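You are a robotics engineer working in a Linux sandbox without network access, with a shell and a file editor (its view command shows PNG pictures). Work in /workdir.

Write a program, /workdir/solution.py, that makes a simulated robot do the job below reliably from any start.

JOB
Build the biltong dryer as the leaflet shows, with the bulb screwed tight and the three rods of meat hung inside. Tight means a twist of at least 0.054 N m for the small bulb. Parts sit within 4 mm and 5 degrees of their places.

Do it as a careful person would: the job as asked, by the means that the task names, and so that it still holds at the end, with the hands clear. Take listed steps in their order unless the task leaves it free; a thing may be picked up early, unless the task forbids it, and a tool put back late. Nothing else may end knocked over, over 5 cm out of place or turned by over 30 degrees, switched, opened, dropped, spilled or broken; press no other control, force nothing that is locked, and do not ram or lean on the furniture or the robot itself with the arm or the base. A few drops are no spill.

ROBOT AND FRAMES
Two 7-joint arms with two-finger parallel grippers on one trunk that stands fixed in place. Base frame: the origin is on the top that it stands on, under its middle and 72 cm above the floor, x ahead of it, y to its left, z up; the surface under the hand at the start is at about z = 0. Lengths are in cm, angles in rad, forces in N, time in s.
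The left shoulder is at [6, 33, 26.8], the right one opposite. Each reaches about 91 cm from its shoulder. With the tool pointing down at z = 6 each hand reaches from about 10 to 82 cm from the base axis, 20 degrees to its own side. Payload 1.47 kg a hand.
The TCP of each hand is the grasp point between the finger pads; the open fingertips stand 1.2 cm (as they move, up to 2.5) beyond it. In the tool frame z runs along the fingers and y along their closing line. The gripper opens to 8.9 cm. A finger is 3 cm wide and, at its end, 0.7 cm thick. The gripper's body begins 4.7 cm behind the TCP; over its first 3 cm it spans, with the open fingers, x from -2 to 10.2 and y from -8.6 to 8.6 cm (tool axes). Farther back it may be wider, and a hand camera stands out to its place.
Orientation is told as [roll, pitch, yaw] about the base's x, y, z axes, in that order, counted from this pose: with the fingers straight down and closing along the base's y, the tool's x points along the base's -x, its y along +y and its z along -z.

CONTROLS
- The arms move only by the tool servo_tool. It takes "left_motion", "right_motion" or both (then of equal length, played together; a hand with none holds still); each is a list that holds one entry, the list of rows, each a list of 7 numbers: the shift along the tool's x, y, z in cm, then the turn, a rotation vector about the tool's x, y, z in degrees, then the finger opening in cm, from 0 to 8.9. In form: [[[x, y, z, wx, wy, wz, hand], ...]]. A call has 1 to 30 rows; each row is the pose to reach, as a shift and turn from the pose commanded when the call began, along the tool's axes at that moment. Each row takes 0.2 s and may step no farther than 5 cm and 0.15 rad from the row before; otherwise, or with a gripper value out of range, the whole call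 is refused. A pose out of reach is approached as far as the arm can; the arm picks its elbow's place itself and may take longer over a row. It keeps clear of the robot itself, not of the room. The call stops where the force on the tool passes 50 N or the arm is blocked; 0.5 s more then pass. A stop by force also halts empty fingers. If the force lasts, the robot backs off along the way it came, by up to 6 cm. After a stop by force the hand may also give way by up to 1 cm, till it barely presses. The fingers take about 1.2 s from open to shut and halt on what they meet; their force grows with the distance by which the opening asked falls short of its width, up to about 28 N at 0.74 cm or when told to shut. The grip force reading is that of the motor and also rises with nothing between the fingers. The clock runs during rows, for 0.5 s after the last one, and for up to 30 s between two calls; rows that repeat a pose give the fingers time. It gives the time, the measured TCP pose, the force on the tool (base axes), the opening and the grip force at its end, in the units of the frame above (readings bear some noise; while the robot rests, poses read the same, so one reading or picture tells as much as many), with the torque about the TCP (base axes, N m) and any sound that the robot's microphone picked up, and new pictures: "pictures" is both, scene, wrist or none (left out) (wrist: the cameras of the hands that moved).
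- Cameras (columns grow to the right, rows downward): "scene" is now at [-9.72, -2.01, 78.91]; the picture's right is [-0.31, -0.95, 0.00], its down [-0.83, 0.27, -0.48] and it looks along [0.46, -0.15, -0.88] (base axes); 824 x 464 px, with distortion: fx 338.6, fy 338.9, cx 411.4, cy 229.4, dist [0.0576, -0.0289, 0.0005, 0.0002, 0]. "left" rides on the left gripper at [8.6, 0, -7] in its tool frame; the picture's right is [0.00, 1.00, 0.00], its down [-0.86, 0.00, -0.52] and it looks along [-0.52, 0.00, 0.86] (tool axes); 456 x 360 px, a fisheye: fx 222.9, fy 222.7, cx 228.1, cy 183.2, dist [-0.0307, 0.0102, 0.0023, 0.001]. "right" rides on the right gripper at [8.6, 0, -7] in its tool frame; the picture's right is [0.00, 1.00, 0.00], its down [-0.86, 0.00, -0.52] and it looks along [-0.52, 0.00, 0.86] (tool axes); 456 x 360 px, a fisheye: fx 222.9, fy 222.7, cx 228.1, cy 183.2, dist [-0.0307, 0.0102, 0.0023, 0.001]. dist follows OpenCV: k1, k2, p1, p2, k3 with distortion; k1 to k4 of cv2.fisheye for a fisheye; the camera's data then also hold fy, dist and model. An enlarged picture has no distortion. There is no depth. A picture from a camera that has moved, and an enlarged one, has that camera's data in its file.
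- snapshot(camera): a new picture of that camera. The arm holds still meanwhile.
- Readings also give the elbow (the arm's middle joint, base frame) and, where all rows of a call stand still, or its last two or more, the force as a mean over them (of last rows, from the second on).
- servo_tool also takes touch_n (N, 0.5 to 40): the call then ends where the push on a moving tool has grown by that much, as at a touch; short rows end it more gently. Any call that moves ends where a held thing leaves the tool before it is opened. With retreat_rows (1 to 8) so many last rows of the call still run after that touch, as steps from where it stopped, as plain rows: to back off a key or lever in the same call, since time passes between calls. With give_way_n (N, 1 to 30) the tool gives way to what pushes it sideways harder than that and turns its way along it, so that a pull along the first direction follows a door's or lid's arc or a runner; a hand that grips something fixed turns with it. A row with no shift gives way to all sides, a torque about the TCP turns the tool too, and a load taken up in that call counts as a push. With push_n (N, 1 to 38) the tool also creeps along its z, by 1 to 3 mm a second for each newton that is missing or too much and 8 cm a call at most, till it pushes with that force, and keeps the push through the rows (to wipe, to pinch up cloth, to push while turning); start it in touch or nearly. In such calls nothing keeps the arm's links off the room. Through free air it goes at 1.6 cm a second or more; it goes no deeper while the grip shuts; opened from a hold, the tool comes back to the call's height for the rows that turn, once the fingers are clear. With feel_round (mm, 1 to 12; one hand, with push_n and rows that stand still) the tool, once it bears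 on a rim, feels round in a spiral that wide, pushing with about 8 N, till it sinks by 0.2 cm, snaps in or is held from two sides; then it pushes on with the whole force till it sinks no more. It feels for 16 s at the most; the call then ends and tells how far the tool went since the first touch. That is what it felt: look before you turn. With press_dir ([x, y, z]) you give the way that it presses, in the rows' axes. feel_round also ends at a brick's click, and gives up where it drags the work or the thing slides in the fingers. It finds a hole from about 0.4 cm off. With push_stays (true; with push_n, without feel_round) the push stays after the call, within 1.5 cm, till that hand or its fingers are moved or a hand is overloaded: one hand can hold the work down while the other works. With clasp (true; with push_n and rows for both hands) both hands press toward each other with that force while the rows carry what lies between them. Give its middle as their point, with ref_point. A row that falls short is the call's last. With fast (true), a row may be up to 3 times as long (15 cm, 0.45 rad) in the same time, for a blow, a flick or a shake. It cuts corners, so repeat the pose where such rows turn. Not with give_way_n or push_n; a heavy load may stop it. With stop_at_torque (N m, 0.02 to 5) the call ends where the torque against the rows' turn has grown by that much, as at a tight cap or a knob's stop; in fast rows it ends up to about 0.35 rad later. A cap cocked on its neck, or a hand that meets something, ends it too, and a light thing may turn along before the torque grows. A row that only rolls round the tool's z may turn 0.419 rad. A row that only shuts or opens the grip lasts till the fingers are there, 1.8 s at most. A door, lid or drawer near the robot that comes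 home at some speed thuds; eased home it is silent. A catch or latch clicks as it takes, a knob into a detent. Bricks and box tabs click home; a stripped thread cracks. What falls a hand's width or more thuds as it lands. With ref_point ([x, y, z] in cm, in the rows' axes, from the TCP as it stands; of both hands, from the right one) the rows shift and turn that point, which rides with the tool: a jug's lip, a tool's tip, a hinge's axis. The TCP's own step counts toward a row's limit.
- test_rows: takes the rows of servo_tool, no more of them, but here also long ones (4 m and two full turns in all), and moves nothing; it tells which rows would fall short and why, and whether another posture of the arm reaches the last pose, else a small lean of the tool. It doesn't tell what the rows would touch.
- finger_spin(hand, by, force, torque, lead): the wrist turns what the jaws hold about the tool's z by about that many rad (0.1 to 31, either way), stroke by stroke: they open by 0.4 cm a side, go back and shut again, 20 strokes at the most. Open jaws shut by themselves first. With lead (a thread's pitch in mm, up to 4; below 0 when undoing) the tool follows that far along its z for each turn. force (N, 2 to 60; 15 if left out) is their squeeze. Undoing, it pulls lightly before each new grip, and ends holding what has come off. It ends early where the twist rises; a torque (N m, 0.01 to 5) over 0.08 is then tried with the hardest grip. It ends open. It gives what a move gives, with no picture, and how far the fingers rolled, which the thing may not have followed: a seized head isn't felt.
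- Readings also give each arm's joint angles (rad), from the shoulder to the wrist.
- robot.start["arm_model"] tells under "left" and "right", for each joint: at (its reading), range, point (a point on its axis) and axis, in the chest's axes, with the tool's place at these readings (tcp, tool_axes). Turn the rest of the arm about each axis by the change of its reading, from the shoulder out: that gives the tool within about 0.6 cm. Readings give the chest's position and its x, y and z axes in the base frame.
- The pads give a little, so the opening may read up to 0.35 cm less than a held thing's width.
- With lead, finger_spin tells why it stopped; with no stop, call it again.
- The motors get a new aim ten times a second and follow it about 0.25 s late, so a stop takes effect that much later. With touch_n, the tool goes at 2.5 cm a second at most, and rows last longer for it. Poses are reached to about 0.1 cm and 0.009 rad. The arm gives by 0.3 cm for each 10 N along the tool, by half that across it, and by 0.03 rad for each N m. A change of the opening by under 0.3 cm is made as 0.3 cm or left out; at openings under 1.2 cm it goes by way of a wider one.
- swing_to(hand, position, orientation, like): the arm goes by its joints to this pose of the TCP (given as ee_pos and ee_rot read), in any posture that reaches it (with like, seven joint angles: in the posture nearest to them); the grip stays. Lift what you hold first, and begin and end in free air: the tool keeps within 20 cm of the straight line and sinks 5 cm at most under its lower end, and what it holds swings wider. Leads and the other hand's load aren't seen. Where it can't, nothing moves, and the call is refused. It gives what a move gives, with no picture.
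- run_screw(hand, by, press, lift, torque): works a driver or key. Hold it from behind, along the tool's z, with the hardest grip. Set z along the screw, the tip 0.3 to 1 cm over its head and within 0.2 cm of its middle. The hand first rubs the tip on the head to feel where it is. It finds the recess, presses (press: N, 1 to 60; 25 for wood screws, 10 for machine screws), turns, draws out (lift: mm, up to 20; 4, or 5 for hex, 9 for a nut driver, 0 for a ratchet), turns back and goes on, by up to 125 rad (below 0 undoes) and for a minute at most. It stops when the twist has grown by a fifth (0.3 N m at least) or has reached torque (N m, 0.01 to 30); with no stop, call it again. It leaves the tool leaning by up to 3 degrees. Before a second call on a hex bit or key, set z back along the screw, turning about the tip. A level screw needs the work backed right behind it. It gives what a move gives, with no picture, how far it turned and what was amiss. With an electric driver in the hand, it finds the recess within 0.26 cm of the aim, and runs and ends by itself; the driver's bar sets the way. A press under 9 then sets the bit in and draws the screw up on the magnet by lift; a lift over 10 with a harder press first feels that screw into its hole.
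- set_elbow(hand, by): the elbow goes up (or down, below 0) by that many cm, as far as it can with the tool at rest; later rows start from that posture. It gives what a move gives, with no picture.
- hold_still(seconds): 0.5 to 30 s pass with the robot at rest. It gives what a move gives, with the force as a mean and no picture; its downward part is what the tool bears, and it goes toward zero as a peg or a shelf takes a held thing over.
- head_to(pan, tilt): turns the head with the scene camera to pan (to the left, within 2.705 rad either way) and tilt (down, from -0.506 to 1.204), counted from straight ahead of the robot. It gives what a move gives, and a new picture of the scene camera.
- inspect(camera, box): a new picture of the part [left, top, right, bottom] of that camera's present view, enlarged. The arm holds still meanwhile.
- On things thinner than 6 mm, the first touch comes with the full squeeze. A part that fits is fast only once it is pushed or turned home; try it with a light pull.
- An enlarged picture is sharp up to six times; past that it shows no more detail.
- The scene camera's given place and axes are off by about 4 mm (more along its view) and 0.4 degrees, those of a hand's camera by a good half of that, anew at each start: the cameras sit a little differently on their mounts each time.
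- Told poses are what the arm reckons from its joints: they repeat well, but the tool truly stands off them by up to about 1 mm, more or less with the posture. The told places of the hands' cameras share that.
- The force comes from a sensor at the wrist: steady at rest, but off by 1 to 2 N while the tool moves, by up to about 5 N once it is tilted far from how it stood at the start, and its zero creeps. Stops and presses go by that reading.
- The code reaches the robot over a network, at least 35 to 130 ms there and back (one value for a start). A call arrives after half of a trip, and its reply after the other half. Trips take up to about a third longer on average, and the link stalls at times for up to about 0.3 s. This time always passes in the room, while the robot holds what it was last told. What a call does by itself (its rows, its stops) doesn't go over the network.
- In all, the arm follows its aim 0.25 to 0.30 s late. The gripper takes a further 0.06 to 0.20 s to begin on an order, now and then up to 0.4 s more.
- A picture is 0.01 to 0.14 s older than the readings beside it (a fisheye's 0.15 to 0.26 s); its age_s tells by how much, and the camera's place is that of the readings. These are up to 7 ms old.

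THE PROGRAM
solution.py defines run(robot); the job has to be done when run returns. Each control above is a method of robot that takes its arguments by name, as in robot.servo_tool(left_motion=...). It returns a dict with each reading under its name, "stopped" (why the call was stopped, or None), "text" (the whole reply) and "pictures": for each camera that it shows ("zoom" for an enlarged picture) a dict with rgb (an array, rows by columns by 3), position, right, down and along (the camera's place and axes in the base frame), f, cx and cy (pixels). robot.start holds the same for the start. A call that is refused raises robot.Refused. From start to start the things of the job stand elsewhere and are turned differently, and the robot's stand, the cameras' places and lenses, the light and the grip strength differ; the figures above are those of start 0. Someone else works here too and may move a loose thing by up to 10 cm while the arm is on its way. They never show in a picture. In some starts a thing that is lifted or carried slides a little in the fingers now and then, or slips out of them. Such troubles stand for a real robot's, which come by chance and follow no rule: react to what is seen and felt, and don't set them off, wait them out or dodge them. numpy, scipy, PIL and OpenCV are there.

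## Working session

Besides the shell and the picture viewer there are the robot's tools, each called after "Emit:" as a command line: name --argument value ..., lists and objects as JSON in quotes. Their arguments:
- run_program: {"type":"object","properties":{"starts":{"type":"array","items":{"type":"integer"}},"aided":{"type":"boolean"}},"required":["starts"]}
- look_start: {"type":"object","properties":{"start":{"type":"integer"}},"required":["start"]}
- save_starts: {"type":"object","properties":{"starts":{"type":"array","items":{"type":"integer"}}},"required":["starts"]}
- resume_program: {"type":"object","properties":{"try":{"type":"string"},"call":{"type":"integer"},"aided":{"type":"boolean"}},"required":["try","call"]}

Start 0 reads:
time_s: 0.0
left_ee_pos: [44.15, 13.69, 28.85]
left_ee_rot: [-0.004, 0.0, 0.0]
left_contact_force: [0.0, 0.0, 0.0]
left_ft_torque: [0.0, 0.0, 0.0]
left_grip_width: 8.88
left_finger_force: 0.0
left_joint angles: [0.71, -0.178, -0.225, 2.053, -0.038, 1.26, -2.641]
left_elbow: [6.71, 34.0, 56.49]
right_ee_pos: [42.21, -19.1, 28.65]
right_ee_rot: [0.0, -0.002, -0.002]
right_contact_force: [0.0, 0.0, 0.0]
right_ft_torque: [0.0, 0.0, 0.0]
right_grip_width: 8.88
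right_finger_force: 0.0
right_joint angles: [1.412, -0.511, -0.857, 2.168, -0.389, 1.342, -2.424]
right_elbow: [8.11, -44.82, 54.01]
chest position: [0.0, 0.01, 26.8]
chest axes: [[1.0, -0.0002, 0.0], [0.0002, 1.0, 0.0], [0.0, 0.0, 1.0]]
head pan, tilt: [-0.311, 1.068]
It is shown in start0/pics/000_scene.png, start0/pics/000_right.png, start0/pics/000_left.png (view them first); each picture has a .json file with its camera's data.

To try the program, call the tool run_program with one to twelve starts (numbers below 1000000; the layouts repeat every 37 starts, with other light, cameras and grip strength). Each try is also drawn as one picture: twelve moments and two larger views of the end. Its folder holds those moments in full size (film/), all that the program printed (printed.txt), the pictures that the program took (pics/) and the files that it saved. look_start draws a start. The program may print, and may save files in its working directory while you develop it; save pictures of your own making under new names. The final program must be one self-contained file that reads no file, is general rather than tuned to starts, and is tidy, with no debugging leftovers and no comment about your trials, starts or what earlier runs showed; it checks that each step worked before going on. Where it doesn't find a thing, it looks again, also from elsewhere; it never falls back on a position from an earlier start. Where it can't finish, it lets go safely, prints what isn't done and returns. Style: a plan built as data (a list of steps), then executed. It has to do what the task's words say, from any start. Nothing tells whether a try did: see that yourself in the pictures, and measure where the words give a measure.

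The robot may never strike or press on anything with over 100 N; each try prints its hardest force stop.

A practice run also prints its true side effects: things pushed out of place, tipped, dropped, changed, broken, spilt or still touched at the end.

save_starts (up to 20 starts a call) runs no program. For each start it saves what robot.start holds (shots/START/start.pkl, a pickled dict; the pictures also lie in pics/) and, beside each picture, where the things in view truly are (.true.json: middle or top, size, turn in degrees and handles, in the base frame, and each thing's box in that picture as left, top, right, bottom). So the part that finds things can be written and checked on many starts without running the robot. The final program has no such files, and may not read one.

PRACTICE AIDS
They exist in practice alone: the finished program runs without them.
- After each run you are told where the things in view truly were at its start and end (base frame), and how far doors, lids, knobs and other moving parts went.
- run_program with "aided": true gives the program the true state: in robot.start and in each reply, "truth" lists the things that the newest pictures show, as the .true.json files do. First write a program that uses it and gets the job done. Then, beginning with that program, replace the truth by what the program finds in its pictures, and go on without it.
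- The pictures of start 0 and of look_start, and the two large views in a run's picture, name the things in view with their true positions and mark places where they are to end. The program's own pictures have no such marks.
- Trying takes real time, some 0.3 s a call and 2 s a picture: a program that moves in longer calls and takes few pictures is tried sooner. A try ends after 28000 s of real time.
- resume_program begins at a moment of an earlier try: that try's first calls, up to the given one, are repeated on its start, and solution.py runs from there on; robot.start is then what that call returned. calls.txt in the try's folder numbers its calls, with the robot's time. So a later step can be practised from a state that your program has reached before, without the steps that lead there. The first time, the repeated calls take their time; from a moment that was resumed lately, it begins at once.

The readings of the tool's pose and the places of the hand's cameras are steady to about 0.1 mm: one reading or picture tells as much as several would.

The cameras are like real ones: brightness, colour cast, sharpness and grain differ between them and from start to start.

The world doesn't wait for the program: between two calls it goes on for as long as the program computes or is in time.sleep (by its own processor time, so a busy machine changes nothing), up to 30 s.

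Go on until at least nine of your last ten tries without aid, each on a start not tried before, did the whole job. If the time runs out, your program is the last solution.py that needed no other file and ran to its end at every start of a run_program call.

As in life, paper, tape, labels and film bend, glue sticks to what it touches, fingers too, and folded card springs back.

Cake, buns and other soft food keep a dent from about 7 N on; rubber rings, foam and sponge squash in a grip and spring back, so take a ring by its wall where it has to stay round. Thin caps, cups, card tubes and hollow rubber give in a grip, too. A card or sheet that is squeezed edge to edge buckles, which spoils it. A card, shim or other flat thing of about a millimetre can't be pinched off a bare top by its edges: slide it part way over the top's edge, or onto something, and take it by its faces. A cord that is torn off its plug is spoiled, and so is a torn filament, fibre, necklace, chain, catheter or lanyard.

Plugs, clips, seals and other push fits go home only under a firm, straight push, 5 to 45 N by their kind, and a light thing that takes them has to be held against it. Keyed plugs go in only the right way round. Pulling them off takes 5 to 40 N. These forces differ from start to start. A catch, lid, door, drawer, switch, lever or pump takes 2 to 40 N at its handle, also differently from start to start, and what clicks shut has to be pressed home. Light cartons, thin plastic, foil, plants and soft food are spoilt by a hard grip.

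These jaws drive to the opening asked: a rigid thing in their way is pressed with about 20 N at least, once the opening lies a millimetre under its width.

```bash
cd /workdir; ls -laR . | head -50; cat start0/pics/*.json; nproc; free -g; python3 -V
```

```text
.:
total 16
drwxr-xr-x  4 agent agent 4096 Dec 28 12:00 .
drwxr-xr-x 22 root  root  4096 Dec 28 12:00 ..
drwxr-xr-x  2 agent agent 4096 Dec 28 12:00 pics
drwxr-xr-x  3 agent agent 4096 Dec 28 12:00 start0

./pics:
total 8
drwxr-xr-x 2 agent agent 4096 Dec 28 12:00 .
drwxr-xr-x 4 agent agent 4096 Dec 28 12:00 ..

./start0:
total 12
drwxr-xr-x 3 agent agent 4096 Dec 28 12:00 .
drwxr-xr-x 4 agent agent 4096 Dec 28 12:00 ..
drwxr-xr-x 2 agent agent 4096 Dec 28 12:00 pics

./start0/pics:
total 1052
drwxr-xr-x 2 agent agent   4096 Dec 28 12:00 .
drwxr-xr-x 3 agent agent   4096 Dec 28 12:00 ..
-rw-r--r-- 1 agent agent    266 Jan  1  1970 000_left.json
-rw-r--r-- 1 agent agent 276459 Jan  1  1970 000_left.png
-rw-r--r-- 1 agent agent    269 Jan  1  1970 000_right.json
-rw-r--r-- 1 agent agent 244009 Jan  1  1970 000_right.png
-rw-r--r-- 1 agent agent    273 Jan  1  1970 000_scene.json
-rw-r--r-- 1 agent agent 531736 Jan  1  1970 000_scene.png
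{"position": [35.6, 13.73, 35.89], "right": [0.0016, 1.0, -0.003], "down": [0.8557, 0.0002, 0.5175], "along": [0.5175, -0.0035, -0.8557], "f": 222.9, "cx": 228.1, "cy": 183.2, "fy": 222.7, "dist": [-0.0307, 0.0102, 0.0023, 0.001], "model": "fisheye", "age_s": 0.219}{"position": [33.64, -19.09, 35.71], "right": [0.0044, 1.0, 0.0016], "down": [0.8548, -0.0046, 0.5189], "along": [0.5189, -0.0009, -0.8548], "f": 222.9, "cx": 228.1, "cy": 183.2, "fy": 222.7, "dist": [-0.0307, 0.0102, 0.0023, 0.001], "model": "fisheye", "age_s": 0.204}{"position": [-9.72, -2.01, 78.91], "right": [-0.3055, -0.9522, 0.0], "down": [-0.834, 0.2676, -0.4825], "along": [0.4594, -0.1474, -0.8759], "f": 338.6, "cx": 411.4, "cy": 229.4, "fy": 338.9, "dist": [0.0576, -0.0289, 0.0005, 0.0002, 0], "model": "radial", "age_s": 0.099}2
               total        used        free      shared  buff/cache   available
Mem:               3           0           3           0           0           3
Swap:              0           0           0
Python 3.13.15
```

View /workdir/start0/pics/000_scene.png

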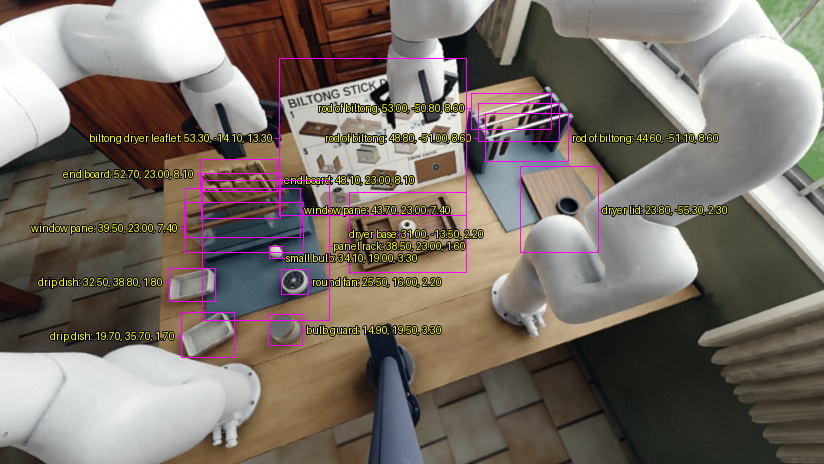

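View /workdir/start0/pics/000_right.png

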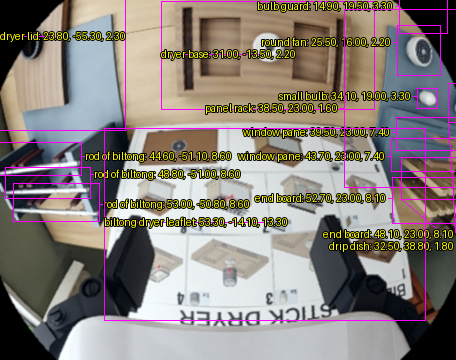

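View /workdir/start0/pics/000_left.png

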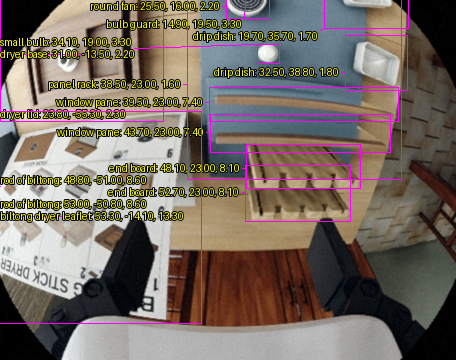

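Emit:
save_starts --starts '[0,1,2,3,4,5,6,7,8,9,10,11,12,13,14,15,16,17,18,19]'

```text
shots/0: start.pkl, pics/000_scene.true.json, pics/000_right.true.json, pics/000_left.true.json
shots/1: start.pkl, pics/000_scene.true.json, pics/000_right.true.json, pics/000_left.true.json
shots/2: start.pkl, pics/000_scene.true.json, pics/000_right.true.json, pics/000_left.true.json
shots/3: start.pkl, pics/000_scene.true.json, pics/000_right.true.json, pics/000_left.true.json
shots/4: start.pkl, pics/000_scene.true.json, pics/000_right.true.json, pics/000_left.true.json
shots/5: start.pkl, pics/000_scene.true.json, pics/000_right.true.json, pics/000_left.true.json
shots/6: start.pkl, pics/000_scene.true.json, pics/000_right.true.json, pics/000_left.true.json
shots/7: start.pkl, pics/000_scene.true.json, pics/000_right.true.json, pics/000_left.true.json
shots/8: start.pkl, pics/000_scene.true.json, pics/000_right.true.json, pics/000_left.true.json
shots/9: start.pkl, pics/000_scene.true.json, pics/000_right.true.json, pics/000_left.true.json
shots/10: start.pkl, pics/000_scene.true.json, pics/000_right.true.json, pics/000_left.true.json
shots/11: start.pkl, pics/000_scene.true.json, pics/000_right.true.json, pics/000_left.true.json
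shots/12: start.pkl, pics/000_scene.true.json, pics/000_right.true.json, pics/000_left.true.json
shots/13: start.pkl, pics/000_scene.true.json, pics/000_right.true.json, pics/000_left.true.json
shots/14: start.pkl, pics/000_scene.true.json, pics/000_right.true.json, pics/000_left.true.json
shots/15: start.pkl, pics/000_scene.true.json, pics/000_right.true.json, pics/000_left.true.json
shots/16: start.pkl, pics/000_scene.true.json, pics/000_right.true.json, pics/000_left.true.json
shots/17: start.pkl, pics/000_scene.true.json, pics/000_right.true.json, pics/000_left.true.json
shots/18: start.pkl, pics/000_scene.true.json, pics/000_right.true.json, pics/000_left.true.json
shots/19: start.pkl, pics/000_scene.true.json, pics/000_right.true.json, pics/000_left.true.json
```

Emit:
look_start --start 1

```text
time_s: 0.0
left_ee_pos: [36.83, 13.28, 34.46]
left_ee_rot: [0.0, 0.0, 0.0]
left_contact_force: [0.0, 0.0, 0.0]
left_ft_torque: [0.0, 0.0, 0.0]
left_grip_width: 8.88
left_finger_force: 0.1
left_joint angles: [1.068, -0.419, -0.394, 2.079, -0.157, 1.454, -2.419]
left_elbow: [4.2, 40.49, 55.5]
right_ee_pos: [35.97, -15.48, 31.97]
right_ee_rot: [0.0, 0.0, 0.0]
right_contact_force: [0.0, 0.0, 0.0]
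right_ft_torque: [0.0, 0.0, 0.0]
right_grip_width: 8.88
right_finger_force: 0.2
right_joint angles: [1.07, -0.501, -0.421, 2.203, -0.201, 1.407, -2.414]
right_elbow: [3.09, -42.7, 54.81]
chest position: [-0.01, 0.01, 26.81]
chest axes: [[1.0, -0.0002, 0.0], [0.0002, 1.0, 0.0], [0.0, 0.0, 1.0]]
head pan, tilt: [-0.3, 1.063]
pictures: runs/002_start1/pics/000_scene.png, runs/002_start1/pics/000_right.png, runs/002_start1/pics/000_left.png
```

```bash
cd /workdir; ls shots/0 shots/0/pics; cat shots/0/pics/000_scene.true.json; python3 -c "
import pickle
d=pickle.load(open('shots/0/start.pkl','rb'))
for k,v in d.items():
    if k=='pictures':
        for kk,vv in v.items(): print(kk,{a:(b if a!='rgb' else b.shape) for a,b in vv.items()})
    else: print(k,repr(v))
"; pip list 2>/dev/null
```

```text
shots/0:
pics
start.pkl

shots/0/pics:
000_left.json
000_left.png
000_left.true.json
000_right.json
000_right.png
000_right.true.json
000_scene.json
000_scene.png
000_scene.true.json
{"time_s": 0.0, "things": [{"name": "dryer base", "centre": [31.0, -13.5, 2.2], "size": [26.8, 15.5, 4.4], "yaw": -90.0, "tilt": 0, "foot_top_z": [0.0, 4.4], "box": [349, 192, 466, 272]}, {"name": "bulb guard", "centre": [14.9, 19.5, 3.3], "size": [5.1, 5.1, 6.6], "yaw": 173.0, "tilt": 0, "foot_top_z": [0.0, 6.6], "box": [268, 314, 302, 345]}, {"name": "drip dish", "centre": [19.7, 35.7, 1.7], "size": [5.6, 9.0, 2.6], "yaw": -165.0, "tilt": 7, "foot_top_z": [0.0, 3.5], "box": [181, 312, 234, 357]}, {"name": "end board", "centre": [48.1, 23.0, 8.1], "size": [1.2, 13.0, 14.8], "yaw": 180.0, "tilt": 0, "foot_top_z": [0.7, 15.5], "box": [201, 173, 280, 218]}, {"name": "window pane", "centre": [39.5, 23.0, 7.4], "size": [22.7, 0.8, 13.4], "yaw": -90.0, "tilt": 0, "foot_top_z": [0.7, 14.1], "box": [184, 202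, 303, 252]}, {"name": "drip dish", "centre": [32.5, 38.8, 1.8], "size": [5.6, 9.0, 2.6], "yaw": 174.0, "tilt": 6, "foot_top_z": [0.0, 3.6], "box": [169, 268, 215, 301]}, {"name": "end board", "centre": [52.7, 23.0, 8.1], "size": [1.2, 13.0, 14.8], "yaw": 180.0, "tilt": 0, "foot_top_z": [0.7, 15.5], "box": [200, 159, 277, 191]}, {"name": "window pane", "centre": [43.7, 23.0, 7.4], "size": [22.7, 0.8, 13.4], "yaw": -90.0, "tilt": 0, "foot_top_z": [0.7, 14.1], "box": [185, 188, 300, 237]}, {"name": "rod of biltong", "centre": [44.6, -51.1, 8.6], "size": [24.0, 0.9, 10.0], "yaw": -88.0, "tilt": 0, "foot_top_z": [3.6, 13.6], "box": [485, 113, 568, 161]}, {"name": "rod of biltong", "centre": [48.8, -51.0, 8.6], "size": [24.0, 0.9, 10.0], "yaw": -88.0, "tilt": 0, "foot_top_z": [3.6, 13.6], "box": [478, 103, 559, 141]}, {"name": "rod of biltong", "centre": [53.0, -50.8, 8.6], "size": [24.0, 0.9, 10.0], "yaw": -88.0, "tilt": 0, "foot_top_z": [3.6, 13.6], "box": [471, 93, 551, 129]}, {"name": "dryer lid", "centre": [23.8, -55.3, 2.3], "size": [26.0, 14.8, 3.2], "yaw": -5.0, "tilt": 0, "foot_top_z": [0.7, 3.9], "box": [520, 166, 598, 252]}, {"name": "round fan", "centre": [25.5, 16.0, 2.2], "size": [5.6, 5.6, 3.0], "yaw": -90.0, "tilt": 0, "foot_top_z": [0.7, 3.7], "box": [281, 269, 308, 294]}, {"name": "small bulb", "centre": [34.1, 19.0, 3.3], "size": [2.6, 2.6, 4.9], "yaw": -90.0, "tilt": 0, "foot_top_z": [0.8, 5.7], "box": [269, 246, 282, 258]}, {"name": "biltong dryer leaflet", "centre": [53.3, -14.1, 13.3], "size": [42.0, 19.3, 26.5], "yaw": -89.0, "tilt": 0, "foot_top_z": [0.0, 26.5], "box": [279, 58, 466, 215]}, {"name": "panel rack", "centre": [38.5, 23.0, 1.6], "size": [27.6, 32.6, 3.1], "yaw": -90.0, "tilt": 0, "foot_top_z": [0.0, 3.1], "box": [202, 180, 329, 320]}]}stopped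 None
text 'time_s: 0.0\nleft_ee_pos: [44.15, 13.69, 28.85]\nleft_ee_rot: [-0.004, 0.0, 0.0]\nleft_contact_force: [0.0, 0.0, 0.0]\nleft_ft_torque: [0.0, 0.0, 0.0]\nleft_grip_width: 8.88\nleft_finger_force: 0.0\nleft_joint angles: [0.71, -0.178, -0.225, 2.053, -0.038, 1.26, -2.641]\nleft_elbow: [6.71, 34.0, 56.49]\nright_ee_pos: [42.21, -19.1, 28.65]\nright_ee_rot: [0.0, -0.002, -0.002]\nright_contact_force: [0.0, 0.0, 0.0]\nright_ft_torque: [0.0, 0.0, 0.0]\nright_grip_width: 8.88\nright_finger_force: 0.0\nright_joint angles: [1.412, -0.511, -0.857, 2.168, -0.389, 1.342, -2.424]\nright_elbow: [8.11, -44.82, 54.01]\nchest position: [0.0, 0.01, 26.8]\nchest axes: [[1.0, -0.0002, 0.0], [0.0002, 1.0, 0.0], [0.0, 0.0, 1.0]]\nhead pan, tilt: [-0.311, 1.068]'
time_s 0.0
left_ee_pos [44.15, 13.69, 28.85]
left_ee_rot [-0.004, 0.0, 0.0]
left_contact_force [0.0, 0.0, 0.0]
left_ft_torque [0.0, 0.0, 0.0]
left_grip_width 8.88
left_finger_force 0.0
left_joint angles [0.71, -0.178, -0.225, 2.053, -0.038, 1.26, -2.641]
left_elbow [6.71, 34.0, 56.49]
right_ee_pos [42.21, -19.1, 28.65]
right_ee_rot [0.0, -0.002, -0.002]
right_contact_force [0.0, 0.0, 0.0]
right_ft_torque [0.0, 0.0, 0.0]
right_grip_width 8.88
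right_finger_force 0.0
right_joint angles [1.412, -0.511, -0.857, 2.168, -0.389, 1.342, -2.424]
right_elbow [8.11, -44.82, 54.01]
chest position [0.0, 0.01, 26.8]
chest axes [[1.0, -0.0002, 0.0], [0.0002, 1.0, 0.0], [0.0, 0.0, 1.0]]
head pan, tilt [-0.311, 1.068]
scene {'position': array([-9.72, -2.01, 78.91]), 'right': array([-0.3055, -0.9522,  0.    ]), 'down': array([-0.834 ,  0.2676, -0.4825]), 'along': array([ 0.4594, -0.1474, -0.8759]), 'f': 338.6, 'cx': 411.4, 'cy': 229.4, 'fy': 338.9, 'dist': array([ 0.0576, -0.0289,  0.0005,  0.0002,  0.    ]), 'model': 'radial', 'age_s': 0.099, 'rgb': (464, 824, 3)}
right {'position': array([ 33.64, -19.09,  35.71]), 'right': array([0.0044, 1.    , 0.0016]), 'down': array([ 0.8548, -0.0046,  0.5189]), 'along': array([ 0.5189, -0.0009, -0.8548]), 'f': 222.9, 'cx': 228.1, 'cy': 183.2, 'fy': 222.7, 'dist': array([-0.0307,  0.0102,  0.0023,  0.001 ]), 'model': 'fisheye', 'age_s': 0.204, 'rgb': (360, 456, 3)}
left {'position': array([35.6 , 13.73, 35.89]), 'right': array([ 0.0016,  1.    , -0.003 ]), 'down': array([8.557e-01, 2.000e-04, 5.175e-01]), 'along': array([ 0.5175, -0.0035, -0.8557]), 'f': 222.9, 'cx': 228.1, 'cy': 183.2, 'fy': 222.7, 'dist': array([-0.0307,  0.0102,  0.0023,  0.001 ]), 'model': 'fisheye', 'age_s': 0.219, 'rgb': (360, 456, 3)}
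arm_model {'left': {'at': [0.71017, -0.17733, -0.22497, 2.05251, -0.0377, 1.26065, -2.64051], 'range': [[-3.05433, 3.05433], [-2.02458, 2.05949], [-3.05433, 3.05433], [-0.05236, 3.15905], [-3.05433, 3.05433], [-1.65806, 3.10669], [-3.05433, 3.05433]], 'point': [[6.0, 33.0, 0.0], [6.0, 33.0, 0.0], [2.08, 36.37, 28.84], [6.66, 33.97, 29.75], [37.5, 17.44, 26.73], [37.5, 17.44, 26.73], [44.16, 13.76, 17.04]], 'axis': [[0.0, 0.0, -1.0], [0.652, 0.7582, 0.0], [0.1338, -0.115, -0.9843], [0.4691, 0.8822, -0.0394], [-0.8356, 0.4579, 0.3036], [0.4796, 0.8775, -0.0035], [0.0003, 0.0038, 1.0]], 'slides': [False, False, False, False, False, False, False], 'tcp': [44.16, 13.7, 2.06], 'tool_axes': [[-1.0, -0.001, 0.0003], [-0.001, 1.0, -0.0038], [-0.0003, -0.0038, -1.0]]}, 'right': {'at': [1.41249, -0.51225, -0.85661, 2.1677, -0.38991, 1.34303, -2.42356], 'range': [[-3.05433, 3.05433], [-2.02458, 2.05949], [-3.05433, 3.05433], [-0.05236, 3.15905], [-3.05433, 3.05433], [-1.65806, 3.10669], [-3.05433, 3.05433]], 'point': [[6.0, -33.0, 0.0], [6.0, -33.0, 0.0], [3.74, -47.18, 25.54], [8.13, -44.84, 27.23], [36.45, -24.1, 26.53], [36.45, -24.1, 26.53], [42.19, -19.1, 16.84]], 'axis': [[0.0, 0.0, 1.0], [-0.9875, 0.1577, 0.0], [-0.0773, -0.4839, 0.8717], [-0.543, 0.7537, 0.3703], [0.735, 0.6398, -0.2244], [-0.6566, 0.7542, -0.0001], [0.0011, 0.0008, -1.0]], 'slides': [False, False, False, False, False, False, False], 'tcp': [42.21, -19.09, 1.86], 'tool_axes': [[-1.0, 0.0018, -0.0011], [0.0018, 1.0, 0.0008], [0.0011, 0.0008, -1.0]]}}
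```

View /workdir/runs/002_start1/pics/000_scene.png

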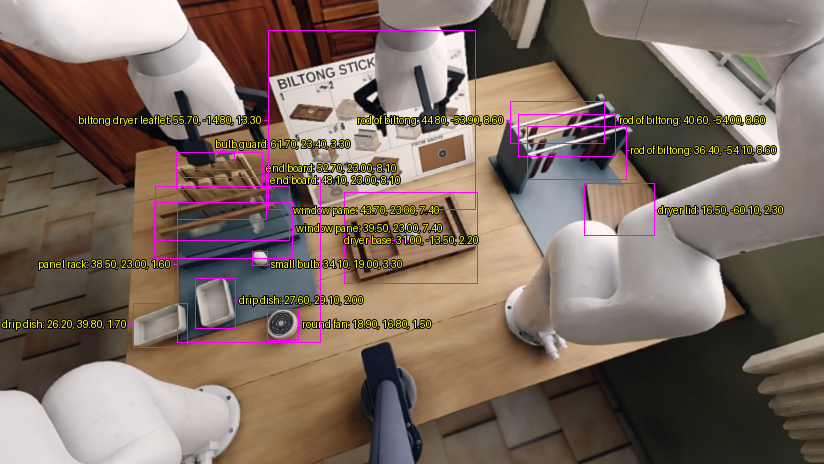

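Emit:
save_starts --starts '[20,21,22,23,24,25,26,27,28,29,30,31,32,33,34,35,36]'

```text
shots/20: start.pkl, pics/000_scene.true.json, pics/000_right.true.json, pics/000_left.true.json
shots/21: start.pkl, pics/000_scene.true.json, pics/000_right.true.json, pics/000_left.true.json
shots/22: start.pkl, pics/000_scene.true.json, pics/000_right.true.json, pics/000_left.true.json
shots/23: start.pkl, pics/000_scene.true.json, pics/000_right.true.json, pics/000_left.true.json
shots/24: start.pkl, pics/000_scene.true.json, pics/000_right.true.json, pics/000_left.true.json
shots/25: start.pkl, pics/000_scene.true.json, pics/000_right.true.json, pics/000_left.true.json
shots/26: start.pkl, pics/000_scene.true.json, pics/000_right.true.json, pics/000_left.true.json
shots/27: start.pkl, pics/000_scene.true.json, pics/000_right.true.json, pics/000_left.true.json
shots/28: start.pkl, pics/000_scene.true.json, pics/000_right.true.json, pics/000_left.true.json
shots/29: start.pkl, pics/000_scene.true.json, pics/000_right.true.json, pics/000_left.true.json
shots/30: start.pkl, pics/000_scene.true.json, pics/000_right.true.json, pics/000_left.true.json
shots/31: start.pkl, pics/000_scene.true.json, pics/000_right.true.json, pics/000_left.true.json
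shots/32: start.pkl, pics/000_scene.true.json, pics/000_right.true.json, pics/000_left.true.json
shots/33: start.pkl, pics/000_scene.true.json, pics/000_right.true.json, pics/000_left.true.json
shots/34: start.pkl, pics/000_scene.true.json, pics/000_right.true.json, pics/000_left.true.json
shots/35: start.pkl, pics/000_scene.true.json, pics/000_right.true.json, pics/000_left.true.json
shots/36: start.pkl, pics/000_scene.true.json, pics/000_right.true.json, pics/000_left.true.json
```

```bash
cd /workdir; cat > tab.py <<'E'
import json,glob,pickle,collections
T=collections.defaultdict(list)
for s in range(37):
    seen={}
    for c in ['scene','left','right']:
        for t in json.load(open(f'shots/{s}/pics/000_{c}.true.json'))['things']:
            seen[(t['name'],tuple(t['centre']))]=t
    for (n,c),t in sorted(seen.items()):
        T[n].append((s,t))
for n in T:
    print(n)
    for s,t in T[n]:
        print('  ',s,t['centre'],t['size'],t['yaw'],t['tilt'],t['foot_top_z'],{k:v for k,v in t.items() if k not in('name','centre','size','yaw','tilt','foot_top_z','box')} or '')
E
python3 tab.py > tab.txt; grep -n '^[a-z]' tab.txt; awk '/^[a-z]/{p=($0~/dryer base|bulb guard|small bulb|round fan|dryer lid|panel rack/)} p' tab.txt
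```

```text
1:biltong dryer leaflet
39:bulb guard
77:drip dish
152:dryer base
190:dryer lid
228:end board
303:panel rack
340:rod of biltong
452:round fan
490:small bulb
528:window pane
603:rod stand
bulb guard
   0 [14.9, 19.5, 3.3] [5.1, 5.1, 6.6] 173.0 0 [0.0, 6.6] 
   1 [61.7, 23.4, 3.3] [5.1, 5.1, 6.6] -132.0 0 [0.0, 6.6] 
   2 [56.9, 26.6, 3.3] [5.1, 5.1, 6.6] 130.0 0 [0.0, 6.6] 
   3 [11.3, 20.9, 3.3] [5.1, 5.1, 6.6] -50.0 0 [0.0, 6.6] 
   4 [61.0, 15.8, 3.3] [5.1, 5.1, 6.6] -131.0 0 [0.0, 6.6] 
   5 [33.3, 17.0, 4.0] [5.1, 5.1, 6.6] -90.0 0 [0.7, 7.3] 
   6 [28.3, 7.0, 4.0] [5.1, 5.1, 6.6] -90.0 0 [0.7, 7.3] 
   7 [22.1, 15.4, 4.0] [5.1, 5.1, 6.6] -73.0 0 [0.7, 7.3] 
   8 [33.2, 14.0, 4.0] [5.1, 5.1, 6.6] -93.0 0 [0.7, 7.3] 
   9 [34.1, 28.4, 4.0] [5.1, 5.1, 6.6] -90.0 0 [0.7, 7.3] 
   10 [38.0, 5.7, 3.3] [5.1, 5.1, 6.6] -14.0 0 [0.0, 6.6] 
   11 [32.6, 4.6, 3.3] [5.1, 5.1, 6.6] 174.0 0 [0.0, 6.6] 
   12 [28.7, 17.5, 4.0] [5.1, 5.1, 6.6] -91.0 0 [0.7, 7.3] 
   13 [32.9, 5.8, 3.3] [5.1, 5.1, 6.6] 10.0 0 [0.0, 6.6] 
   14 [34.2, 32.9, 4.0] [5.1, 5.1, 6.6] -90.0 0 [0.7, 7.3] 
   15 [36.4, 16.4, 3.6] [5.1, 5.1, 6.6] 87.0 8 [0.0, 7.3] 
   16 [33.3, 37.1, 4.0] [5.1, 5.1, 6.6] -91.0 0 [0.7, 7.3] 
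   17 [57.9, 33.4, 3.3] [5.1, 5.1, 6.6] -127.0 0 [0.0, 6.6] 
   18 [30.9, 30.8, 3.3] [5.1, 5.1, 6.6] 111.0 0 [0.0, 6.6] 
   19 [33.3, 13.1, 4.0] [5.1, 5.1, 6.6] -91.0 0 [0.7, 7.3] 
   20 [61.2, 29.1, 3.3] [5.1, 5.1, 6.6] -50.0 0 [0.0, 6.6] 
   21 [29.6, 17.0, 4.0] [5.1, 5.1, 6.6] 2.0 0 [0.7, 7.3] 
   22 [6.1, 19.8, 3.3] [5.1, 5.1, 6.6] -5.0 0 [0.0, 6.6] 
   23 [59.5, 31.7, 3.3] [5.1, 5.1, 6.6] 101.0 0 [0.0, 6.6] 
   24 [38.4, 49.4, 3.3] [5.1, 5.1, 6.6] -17.0 0 [0.0, 6.6] 
   25 [63.1, 24.4, 3.3] [5.1, 5.1, 6.6] 146.0 0 [0.0, 6.6] 
   26 [28.3, 17.0, 4.0] [5.1, 5.1, 6.6] -90.0 0 [0.7, 7.3] 
   27 [34.7, 42.0, 4.0] [5.1, 5.1, 6.6] 0.0 0 [0.7, 7.3] 
   28 [35.7, 6.8, 3.7] [5.1, 5.1, 6.6] 14.0 9 [-0.1, 7.4] 
   29 [35.5, 6.5, 3.3] [5.1, 5.1, 6.6] 118.0 0 [0.0, 6.6] 
   30 [32.4, 24.0, 4.0] [5.1, 5.1, 6.6] -94.0 0 [0.7, 7.3] 
   31 [65.2, 15.6, 3.3] [5.1, 5.1, 6.6] -138.0 0 [0.0, 6.6] 
   32 [27.7, 16.5, 4.0] [5.1, 5.1, 6.6] -48.0 0 [0.7, 7.3] 
   33 [57.1, 18.8, 3.3] [5.1, 5.1, 6.6] 29.0 0 [0.0, 6.6] 
   34 [39.1, 10.2, 3.3] [5.1, 5.1, 6.6] 117.0 0 [0.0, 6.6] 
   35 [60.2, 15.0, 3.3] [5.1, 5.1, 6.6] 66.0 0 [0.0, 6.6] 
   36 [23.6, 37.7, 4.0] [5.1, 5.1, 6.6] -176.0 0 [0.7, 7.3] 
dryer base
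   0 [31.0, -13.5, 2.2] [26.8, 15.5, 4.4] -90.0 0 [0.0, 4.4] 
   1 [31.0, -13.5, 2.2] [26.8, 15.5, 4.4] -90.0 0 [0.0, 4.4] 
   2 [26.0, -8.5, 2.2] [26.8, 15.5, 4.4] -90.0 0 [0.0, 4.4] 
   3 [31.0, -13.5, 2.2] [26.8, 15.5, 4.4] -90.0 0 [0.0, 4.4] 
   4 [31.0, -13.5, 2.2] [26.8, 15.5, 4.4] -90.0 0 [0.0, 4.4] 
   5 [31.0, -8.5, 2.2] [26.8, 15.5, 4.4] -90.0 0 [0.0, 4.4] 
   6 [26.0, -18.5, 2.2] [26.8, 15.5, 4.4] -90.0 0 [0.0, 4.4] 
   7 [26.0, -13.5, 2.2] [26.8, 15.5, 4.4] -90.0 0 [0.0, 4.4] 
   8 [31.0, -13.5, 2.2] [26.8, 15.5, 4.4] -90.0 0 [0.0, 4.4] 
   9 [31.1, 1.5, 2.2] [26.8, 15.5, 4.4] -90.0 0 [0.0, 4.4] 
   10 [31.1, -13.5, 2.2] [26.8, 15.5, 4.4] -90.0 0 [0.0, 4.4] 
   11 [31.0, -13.5, 2.2] [26.8, 15.5, 4.4] -90.0 0 [0.0, 4.4] 
   12 [26.1, -8.5, 2.2] [26.8, 15.5, 4.4] -90.0 0 [0.0, 4.4] 
   13 [31.1, -13.5, 2.2] [26.8, 15.5, 4.4] -90.0 0 [0.0, 4.4] 
   14 [31.1, 6.5, 2.2] [26.8, 15.5, 4.4] -90.0 0 [0.0, 4.4] 
   15 [31.0, -3.5, 2.2] [26.8, 15.5, 4.4] -90.0 0 [0.0, 4.4] 
   16 [31.0, -8.5, 2.2] [26.8, 15.5, 4.4] -90.0 0 [0.0, 4.4] 
   17 [26.1, 1.5, 2.2] [26.8, 15.5, 4.4] -90.0 0 [0.0, 4.4] 
   18 [27.5, 11.4, 2.2] [26.8, 15.5, 4.4] -90.0 0 [0.0, 4.4] 
   19 [31.0, -13.5, 2.2] [26.8, 15.5, 4.4] -90.0 0 [0.0, 4.4] 
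   20 [31.0, -3.5, 2.2] [26.8, 15.5, 4.4] -90.0 0 [0.0, 4.4] 
   21 [31.0, -13.5, 2.2] [26.8, 15.5, 4.4] -90.0 0 [0.0, 4.4] 
   22 [31.0, -13.5, 2.2] [26.8, 15.5, 4.4] -90.0 0 [0.0, 4.4] 
   23 [31.1, -3.5, 2.2] [26.8, 15.5, 4.4] -90.0 0 [0.0, 4.4] 
   24 [31.1, -3.5, 2.2] [26.8, 15.5, 4.4] -90.0 0 [0.0, 4.4] 
   25 [31.0, -3.5, 2.2] [26.8, 15.5, 4.4] -90.0 0 [0.0, 4.4] 
   26 [26.0, -8.5, 2.2] [26.8, 15.5, 4.4] -90.0 0 [0.0, 4.4] 
   27 [31.0, -3.5, 2.2] [26.8, 15.5, 4.4] -90.0 0 [0.0, 4.4] 
   28 [31.0, -13.5, 2.2] [26.8, 15.5, 4.4] -90.0 0 [0.0, 4.4] 
   29 [31.0, -13.5, 2.2] [26.8, 15.5, 4.4] -90.0 0 [0.0, 4.4] 
   30 [31.0, -3.5, 2.2] [26.8, 15.5, 4.4] -90.0 0 [0.0, 4.4] 
   31 [31.0, -13.5, 2.2] [26.8, 15.5, 4.4] -90.0 0 [0.0, 4.4] 
   32 [31.0, -13.5, 2.2] [26.8, 15.5, 4.4] -90.0 0 [0.0, 4.4] 
   33 [26.0, -8.5, 2.2] [26.8, 15.5, 4.4] -90.0 0 [0.0, 4.4] 
   34 [31.0, -8.5, 2.2] [26.8, 15.5, 4.4] -90.0 0 [0.0, 4.4] 
   35 [26.0, -18.5, 2.2] [26.8, 15.5, 4.4] -90.0 0 [0.0, 4.4] 
   36 [31.1, 6.5, 2.2] [26.8, 15.5, 4.4] -90.0 0 [0.0, 4.4] 
dryer lid
   0 [23.8, -55.3, 2.3] [26.0, 14.8, 3.2] -5.0 0 [0.7, 3.9] 
   1 [16.5, -60.1, 2.3] [26.0, 14.8, 3.2] -23.0 0 [0.7, 3.9] 
   2 [24.3, -46.0, 2.3] [26.0, 14.8, 3.2] -98.0 0 [0.7, 3.9] 
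   3 [29.3, -56.2, 2.3] [26.0, 14.8, 3.2] -81.0 0 [0.7, 3.9] 
   4 [34.3, -56.9, 2.3] [26.0, 14.8, 3.2] -166.0 0 [0.7, 3.9] 
   5 [34.2, -51.1, 2.3] [26.0, 14.8, 3.2] -99.0 0 [0.7, 3.9] 
   6 [21.7, -61.4, 2.3] [26.0, 14.8, 3.2] 58.0 0 [0.7, 3.9] 
   7 [26.2, -54.7, 2.3] [26.0, 14.8, 3.2] -25.0 0 [0.7, 3.9] 
   8 [29.9, -51.3, 2.3] [26.0, 14.8, 3.2] -99.0 0 [0.7, 3.9] 
   9 [25.8, -40.5, 2.1] [26.0, 14.8, 3.2] 82.0 3 [0.0, 4.2] 
   10 [23.8, -52.9, 2.3] [26.0, 14.8, 3.2] 160.0 0 [0.7, 3.9] 
   11 [26.3, -56.5, 2.3] [26.0, 14.8, 3.2] 133.0 0 [0.7, 3.9] 
   12 [15.1, -53.7, 2.3] [26.0, 14.8, 3.2] 157.0 0 [0.7, 3.9] 
   13 [28.4, -60.2, 2.2] [26.0, 14.8, 3.2] 92.0 2 [0.0, 4.3] 
   14 [33.2, -34.6, 2.2] [26.0, 14.8, 3.2] -103.0 3 [0.0, 4.4] 
   15 [35.6, -48.4, 2.3] [26.0, 14.8, 3.2] -97.0 0 [0.7, 3.9] 
   16 [29.1, -51.8, 2.3] [26.0, 14.8, 3.2] -109.0 0 [0.7, 3.9] 
   17 [29.7, -36.5, 2.3] [26.0, 14.8, 3.2] -103.0 0 [0.7, 3.9] 
   18 [28.2, -27.4, 2.3] [26.0, 14.8, 3.2] -90.0 0 [0.7, 3.9] 
   19 [28.3, -57.3, 2.3] [26.0, 14.8, 3.2] -112.0 0 [0.7, 3.9] 
   20 [38.7, -46.6, 2.3] [26.0, 14.8, 3.2] -99.0 0 [0.7, 3.9] 
   21 [21.8, -56.6, 2.3] [26.0, 14.8, 3.2] -164.0 0 [0.7, 3.9] 
   22 [23.3, -57.2, 2.1] [26.0, 14.8, 3.2] 144.0 3 [0.0, 4.2] 
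   23 [25.7, -46.7, 2.2] [26.0, 14.8, 3.2] 95.0 3 [0.0, 4.3] 
   24 [25.2, -48.1, 2.2] [26.0, 14.8, 3.2] -96.0 2 [0.0, 4.3] 
   25 [26.3, -47.9, 2.2] [26.0, 14.8, 3.2] -97.0 3 [0.0, 4.3] 
   26 [28.0, -54.0, 2.3] [26.0, 14.8, 3.2] -86.0 0 [0.7, 3.9] 
   27 [28.4, -46.7, 2.3] [26.0, 14.8, 3.2] 125.0 0 [0.7, 3.9] 
   28 [29.8, -56.5, 2.3] [26.0, 14.8, 3.2] 15.0 0 [0.7, 3.9] 
   29 [27.5, -57.4, 2.2] [26.0, 14.8, 3.2] 93.0 3 [0.0, 4.4] 
   30 [29.3, -47.3, 2.3] [26.0, 14.8, 3.2] -151.0 0 [0.7, 3.9] 
   31 [27.7, -56.2, 2.3] [26.0, 14.8, 3.2] 118.0 0 [0.7, 3.9] 
   32 [23.7, -57.3, 2.2] [26.0, 14.8, 3.2] 65.0 2 [0.0, 4.4] 
   33 [27.6, -51.0, 2.3] [26.0, 14.8, 3.2] -178.0 0 [0.7, 3.9] 
   34 [36.2, -50.0, 2.3] [26.0, 14.8, 3.2] -79.0 0 [0.7, 3.9] 
   35 [23.2, -59.1, 2.3] [26.0, 14.8, 3.2] -83.0 0 [0.7, 3.9] 
   36 [25.4, -38.5, 2.1] [26.0, 14.8, 3.2] 96.0 3 [0.0, 4.3] 
panel rack
   0 [38.5, 23.0, 1.6] [27.6, 32.6, 3.1] -90.0 0 [0.0, 3.1] 
   1 [38.5, 23.0, 1.6] [27.6, 32.6, 3.1] -90.0 0 [0.0, 3.1] 
   2 [33.5, 28.0, 1.6] [27.6, 32.6, 3.1] -90.0 0 [0.0, 3.1] 
   3 [38.5, 23.0, 1.6] [27.6, 32.6, 3.1] -90.0 0 [0.0, 3.1] 
   4 [38.5, 23.0, 1.6] [27.6, 32.6, 3.1] -90.0 0 [0.0, 3.1] 
   5 [38.5, 28.0, 1.6] [27.6, 32.6, 3.1] -90.0 0 [0.0, 3.1] 
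   6 [33.5, 18.0, 1.6] [27.6, 32.6, 3.1] -90.0 0 [0.0, 3.1] 
   7 [33.5, 23.0, 1.6] [27.6, 32.6, 3.1] -90.0 0 [0.0, 3.1] 
   8 [38.8, 24.8, 1.6] [27.6, 32.6, 3.1] -93.0 0 [0.0, 3.1] 
   9 [39.4, 39.4, 1.6] [27.6, 32.6, 3.1] -90.0 0 [0.0, 3.1] 
   10 [38.5, 23.0, 1.6] [27.6, 32.6, 3.1] -90.0 0 [0.0, 3.1] 
   11 [38.5, 23.0, 1.6] [27.6, 32.6, 3.1] -90.0 0 [0.0, 3.1] 
   12 [34.0, 28.5, 1.6] [27.6, 32.6, 3.1] -91.0 0 [0.0, 3.1] 
   13 [38.3, 24.6, 1.6] [27.6, 32.6, 3.1] -90.0 0 [0.0, 3.1] 
   14 [39.4, 43.9, 1.6] [27.6, 32.6, 3.1] -90.0 0 [0.0, 3.1] 
   15 [38.5, 33.0, 1.6] [27.6, 32.6, 3.1] -90.0 0 [0.0, 3.1] 
   16 [38.5, 28.0, 1.6] [27.6, 32.6, 3.1] -90.0 0 [0.0, 3.1] 
   17 [34.7, 38.2, 1.6] [27.6, 32.6, 3.1] -90.0 0 [0.0, 3.1] 
   18 [33.5, 48.0, 1.6] [27.6, 32.6, 3.1] -90.0 0 [0.0, 3.1] 
   20 [38.5, 33.0, 1.6] [27.6, 32.6, 3.1] -90.0 0 [0.0, 3.1] 
   21 [39.5, 23.8, 1.6] [27.6, 32.6, 3.1] -89.0 0 [0.0, 3.1] 
   22 [38.5, 23.0, 1.6] [27.6, 32.6, 3.1] -90.0 0 [0.0, 3.1] 
   23 [38.5, 33.0, 1.6] [27.6, 32.6, 3.1] -90.0 0 [0.0, 3.1] 
   24 [38.5, 33.0, 1.6] [27.6, 32.6, 3.1] -90.0 0 [0.0, 3.1] 
   25 [38.5, 33.0, 1.6] [27.6, 32.6, 3.1] -90.0 0 [0.0, 3.1] 
   26 [33.5, 28.0, 1.6] [27.6, 32.6, 3.1] -90.0 0 [0.0, 3.1] 
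   27 [38.4, 34.1, 1.6] [27.6, 32.6, 3.1] -88.0 0 [0.0, 3.1] 
   28 [38.5, 23.0, 1.6] [27.6, 32.6, 3.1] -90.0 0 [0.0, 3.1] 
   29 [38.5, 23.0, 1.6] [27.6, 32.6, 3.1] -90.0 0 [0.0, 3.1] 
   30 [38.3, 34.6, 1.6] [27.6, 32.6, 3.1] -94.0 0 [0.0, 3.1] 
   31 [38.5, 23.0, 1.6] [27.6, 32.6, 3.1] -90.0 0 [0.0, 3.1] 
   32 [39.5, 24.0, 1.6] [27.6, 32.6, 3.1] -89.0 0 [0.0, 3.1] 
   33 [33.5, 28.0, 1.6] [27.6, 32.6, 3.1] -90.0 0 [0.0, 3.1] 
   34 [38.5, 28.0, 1.6] [27.6, 32.6, 3.1] -90.0 0 [0.0, 3.1] 
   35 [33.5, 18.0, 1.6] [27.6, 32.6, 3.1] -90.0 0 [0.0, 3.1] 
   36 [38.5, 43.0, 1.6] [27.6, 32.6, 3.1] -90.0 0 [0.0, 3.1] 
round fan
   0 [25.5, 16.0, 2.2] [5.6, 5.6, 3.0] -90.0 0 [0.7, 3.7] 
   1 [18.9, 16.8, 1.5] [5.6, 5.6, 3.0] 45.0 0 [0.0, 3.0] 
   2 [4.4, 21.6, 1.5] [5.6, 5.6, 3.0] -60.0 0 [0.0, 3.0] 
   3 [25.5, 16.0, 2.2] [5.6, 5.6, 3.0] -90.0 0 [0.7, 3.7] 
   4 [18.0, 13.5, 1.5] [5.6, 5.6, 3.0] -90.0 0 [0.0, 3.0] 
   5 [34.7, 36.1, 2.2] [5.6, 5.6, 3.0] -88.0 0 [0.7, 3.7] 
   6 [26.4, 36.1, 1.5] [5.6, 5.6, 3.0] 124.0 0 [0.0, 3.0] 
   7 [5.7, 14.7, 1.5] [5.6, 5.6, 3.0] -95.0 0 [0.0, 3.0] 
   8 [25.5, 18.4, 2.2] [5.6, 5.6, 3.0] -93.0 0 [0.7, 3.7] 
   9 [22.5, 52.4, 2.1] [5.6, 5.6, 3.0] 122.0 19 [-0.6, 4.7] 
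   10 [25.5, 16.0, 2.2] [5.6, 5.6, 3.0] -90.0 0 [0.7, 3.7] 
   11 [6.9, 22.4, 1.5] [5.6, 5.6, 3.0] 86.0 0 [0.0, 3.0] 
   12 [16.4, 21.6, 1.9] [5.6, 5.6, 3.0] -157.0 14 [-0.4, 4.3] 
   13 [34.1, 39.4, 2.0] [5.6, 5.6, 3.0] 94.0 16 [-0.3, 4.3] 
   14 [26.4, 36.8, 2.2] [5.6, 5.6, 3.0] -90.0 0 [0.7, 3.7] 
   15 [25.5, 26.0, 2.2] [5.6, 5.6, 3.0] -90.0 0 [0.7, 3.7] 
   16 [6.1, 18.9, 1.5] [5.6, 5.6, 3.0] -134.0 0 [0.0, 3.0] 
   17 [30.0, 58.6, 1.5] [5.6, 5.6, 3.0] 104.0 0 [0.0, 3.0] 
   18 [6.3, 56.3, 1.5] [5.6, 5.6, 3.0] 143.0 0 [0.0, 3.0] 
   19 [6.7, 10.5, 1.5] [5.6, 5.6, 3.0] -169.0 0 [0.0, 3.0] 
   20 [17.3, 26.9, 1.5] [5.6, 5.6, 3.0] -13.0 0 [0.0, 3.0] 
   21 [7.4, 20.3, 1.5] [5.6, 5.6, 3.0] 130.0 0 [0.0, 3.0] 
   22 [26.8, 21.3, 2.2] [5.6, 5.6, 3.0] -76.0 0 [0.7, 3.7] 
   23 [23.0, 25.2, 2.2] [5.6, 5.6, 3.0] 155.0 0 [0.7, 3.7] 
   24 [25.5, 26.0, 2.2] [5.6, 5.6, 3.0] -90.0 0 [0.7, 3.7] 
   25 [17.5, 24.8, 1.5] [5.6, 5.6, 3.0] -76.0 0 [0.0, 3.0] 
   26 [3.7, 21.8, 1.5] [5.6, 5.6, 3.0] 158.0 0 [0.0, 3.0] 
   27 [23.7, 28.8, 2.2] [5.6, 5.6, 3.0] -47.0 0 [0.7, 3.7] 
   28 [17.2, 21.8, 1.5] [5.6, 5.6, 3.0] -100.0 0 [0.0, 3.0] 
   29 [28.0, 17.3, 2.2] [5.6, 5.6, 3.0] 86.0 0 [0.7, 3.7] 
   30 [24.8, 28.5, 2.2] [5.6, 5.6, 3.0] -94.0 0 [0.7, 3.7] 
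   31 [12.6, 16.9, 1.5] [5.6, 5.6, 3.0] -180.0 0 [0.0, 3.0] 
   32 [9.5, 16.8, 1.5] [5.6, 5.6, 3.0] 154.0 0 [0.0, 3.0] 
   33 [16.5, 20.4, 2.1] [5.6, 5.6, 3.0] -44.0 19 [-0.7, 4.8] 
   34 [25.5, 21.0, 2.2] [5.6, 5.6, 3.0] -90.0 0 [0.7, 3.7] 
   35 [17.3, 9.1, 2.2] [5.6, 5.6, 3.0] 5.0 0 [0.7, 3.7] 
   36 [16.6, 49.3, 1.5] [5.6, 5.6, 3.0] -100.0 0 [0.0, 3.0] 
small bulb
   0 [34.1, 19.0, 3.3] [2.6, 2.6, 4.9] -90.0 0 [0.8, 5.7] 
   1 [34.1, 19.0, 3.3] [2.6, 2.6, 4.9] -90.0 0 [0.8, 5.7] 
   2 [29.1, 24.0, 3.3] [2.6, 2.6, 4.9] -90.0 0 [0.8, 5.7] 
   3 [34.1, 19.0, 3.3] [2.6, 2.6, 4.9] -90.0 0 [0.8, 5.7] 
   4 [34.1, 19.0, 3.3] [2.6, 2.6, 4.9] -90.0 0 [0.8, 5.7] 
   5 [34.1, 24.0, 3.3] [2.6, 2.6, 4.9] -90.0 0 [0.8, 5.7] 
   6 [29.1, 14.0, 3.3] [2.6, 2.6, 4.9] -90.0 0 [0.8, 5.7] 
   7 [29.1, 19.0, 3.3] [2.6, 2.6, 4.9] -90.0 0 [0.8, 5.7] 
   8 [34.3, 21.0, 3.3] [2.6, 2.6, 4.9] -93.0 0 [0.8, 5.7] 
   9 [35.0, 35.4, 3.3] [2.6, 2.6, 4.9] -90.0 0 [0.8, 5.7] 
   10 [34.1, 19.0, 3.3] [2.6, 2.6, 4.9] -90.0 0 [0.8, 5.7] 
   11 [34.1, 19.0, 3.3] [2.6, 2.6, 4.9] -90.0 0 [0.8, 5.7] 
   12 [29.6, 24.5, 3.3] [2.6, 2.6, 4.9] -91.0 0 [0.8, 5.7] 
   13 [33.8, 20.7, 3.3] [2.6, 2.6, 4.9] -90.0 0 [0.8, 5.7] 
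   14 [35.0, 39.9, 3.3] [2.6, 2.6, 4.9] -90.0 0 [0.8, 5.7] 
   15 [34.1, 29.0, 3.3] [2.6, 2.6, 4.9] -90.0 0 [0.8, 5.7] 
   16 [34.1, 24.0, 3.3] [2.6, 2.6, 4.9] -90.0 0 [0.8, 5.7] 
   17 [30.3, 34.1, 3.3] [2.6, 2.6, 4.9] -90.0 0 [0.8, 5.7] 
   18 [29.1, 44.0, 3.3] [2.6, 2.6, 4.9] -90.0 0 [0.8, 5.7] 
   19 [34.3, 20.1, 3.3] [2.6, 2.6, 4.9] -91.0 0 [0.8, 5.7] 
   20 [34.1, 29.0, 3.3] [2.6, 2.6, 4.9] -90.0 0 [0.8, 5.7] 
   21 [35.2, 19.7, 3.3] [2.6, 2.6, 4.9] -89.0 0 [0.8, 5.7] 
   22 [34.1, 19.0, 3.3] [2.6, 2.6, 4.9] -90.0 0 [0.8, 5.7] 
   23 [34.1, 29.0, 3.3] [2.6, 2.6, 4.9] -90.0 0 [0.8, 5.7] 
   24 [34.1, 29.0, 3.3] [2.6, 2.6, 4.9] -90.0 0 [0.8, 5.7] 
   25 [34.1, 29.0, 3.3] [2.6, 2.6, 4.9] -90.0 0 [0.8, 5.7] 
   26 [29.1, 24.0, 3.3] [2.6, 2.6, 4.9] -90.0 0 [0.8, 5.7] 
   27 [34.1, 29.9, 3.3] [2.6, 2.6, 4.9] -88.0 0 [0.8, 5.7] 
   28 [34.1, 19.0, 3.3] [2.6, 2.6, 4.9] -90.0 0 [0.8, 5.7] 
   29 [34.1, 19.0, 3.3] [2.6, 2.6, 4.9] -90.0 0 [0.8, 5.7] 
   30 [33.6, 30.9, 3.3] [2.6, 2.6, 4.9] -94.0 0 [0.8, 5.7] 
   31 [34.1, 19.0, 3.3] [2.6, 2.6, 4.9] -90.0 0 [0.8, 5.7] 
   32 [35.1, 20.0, 3.3] [2.6, 2.6, 4.9] -89.0 0 [0.8, 5.7] 
   33 [29.1, 24.0, 3.3] [2.6, 2.6, 4.9] -90.0 0 [0.8, 5.7] 
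   34 [34.1, 24.0, 3.3] [2.6, 2.6, 4.9] -90.0 0 [0.8, 5.7] 
   35 [29.1, 14.0, 3.3] [2.6, 2.6, 4.9] -90.0 0 [0.8, 5.7] 
   36 [34.1, 39.0, 3.3] [2.6, 2.6, 4.9] -90.0 0 [0.8, 5.7] 
```

```bash
cd /workdir; python3 -c "
import pickle,numpy as np,cv2
ims=[cv2.resize(pickle.load(open(f'shots/{s}/start.pkl','rb'))['pictures']['scene']['rgb'],None,fx=.75,fy=.75,interpolation=cv2.INTER_AREA) for s in range(12)]
m=np.vstack([np.hstack(ims[i*3:i*3+3]) for i in range(4)])
cv2.imwrite('pics/m0.png',m[...,::-1])
"
```

```text
(no output)
```

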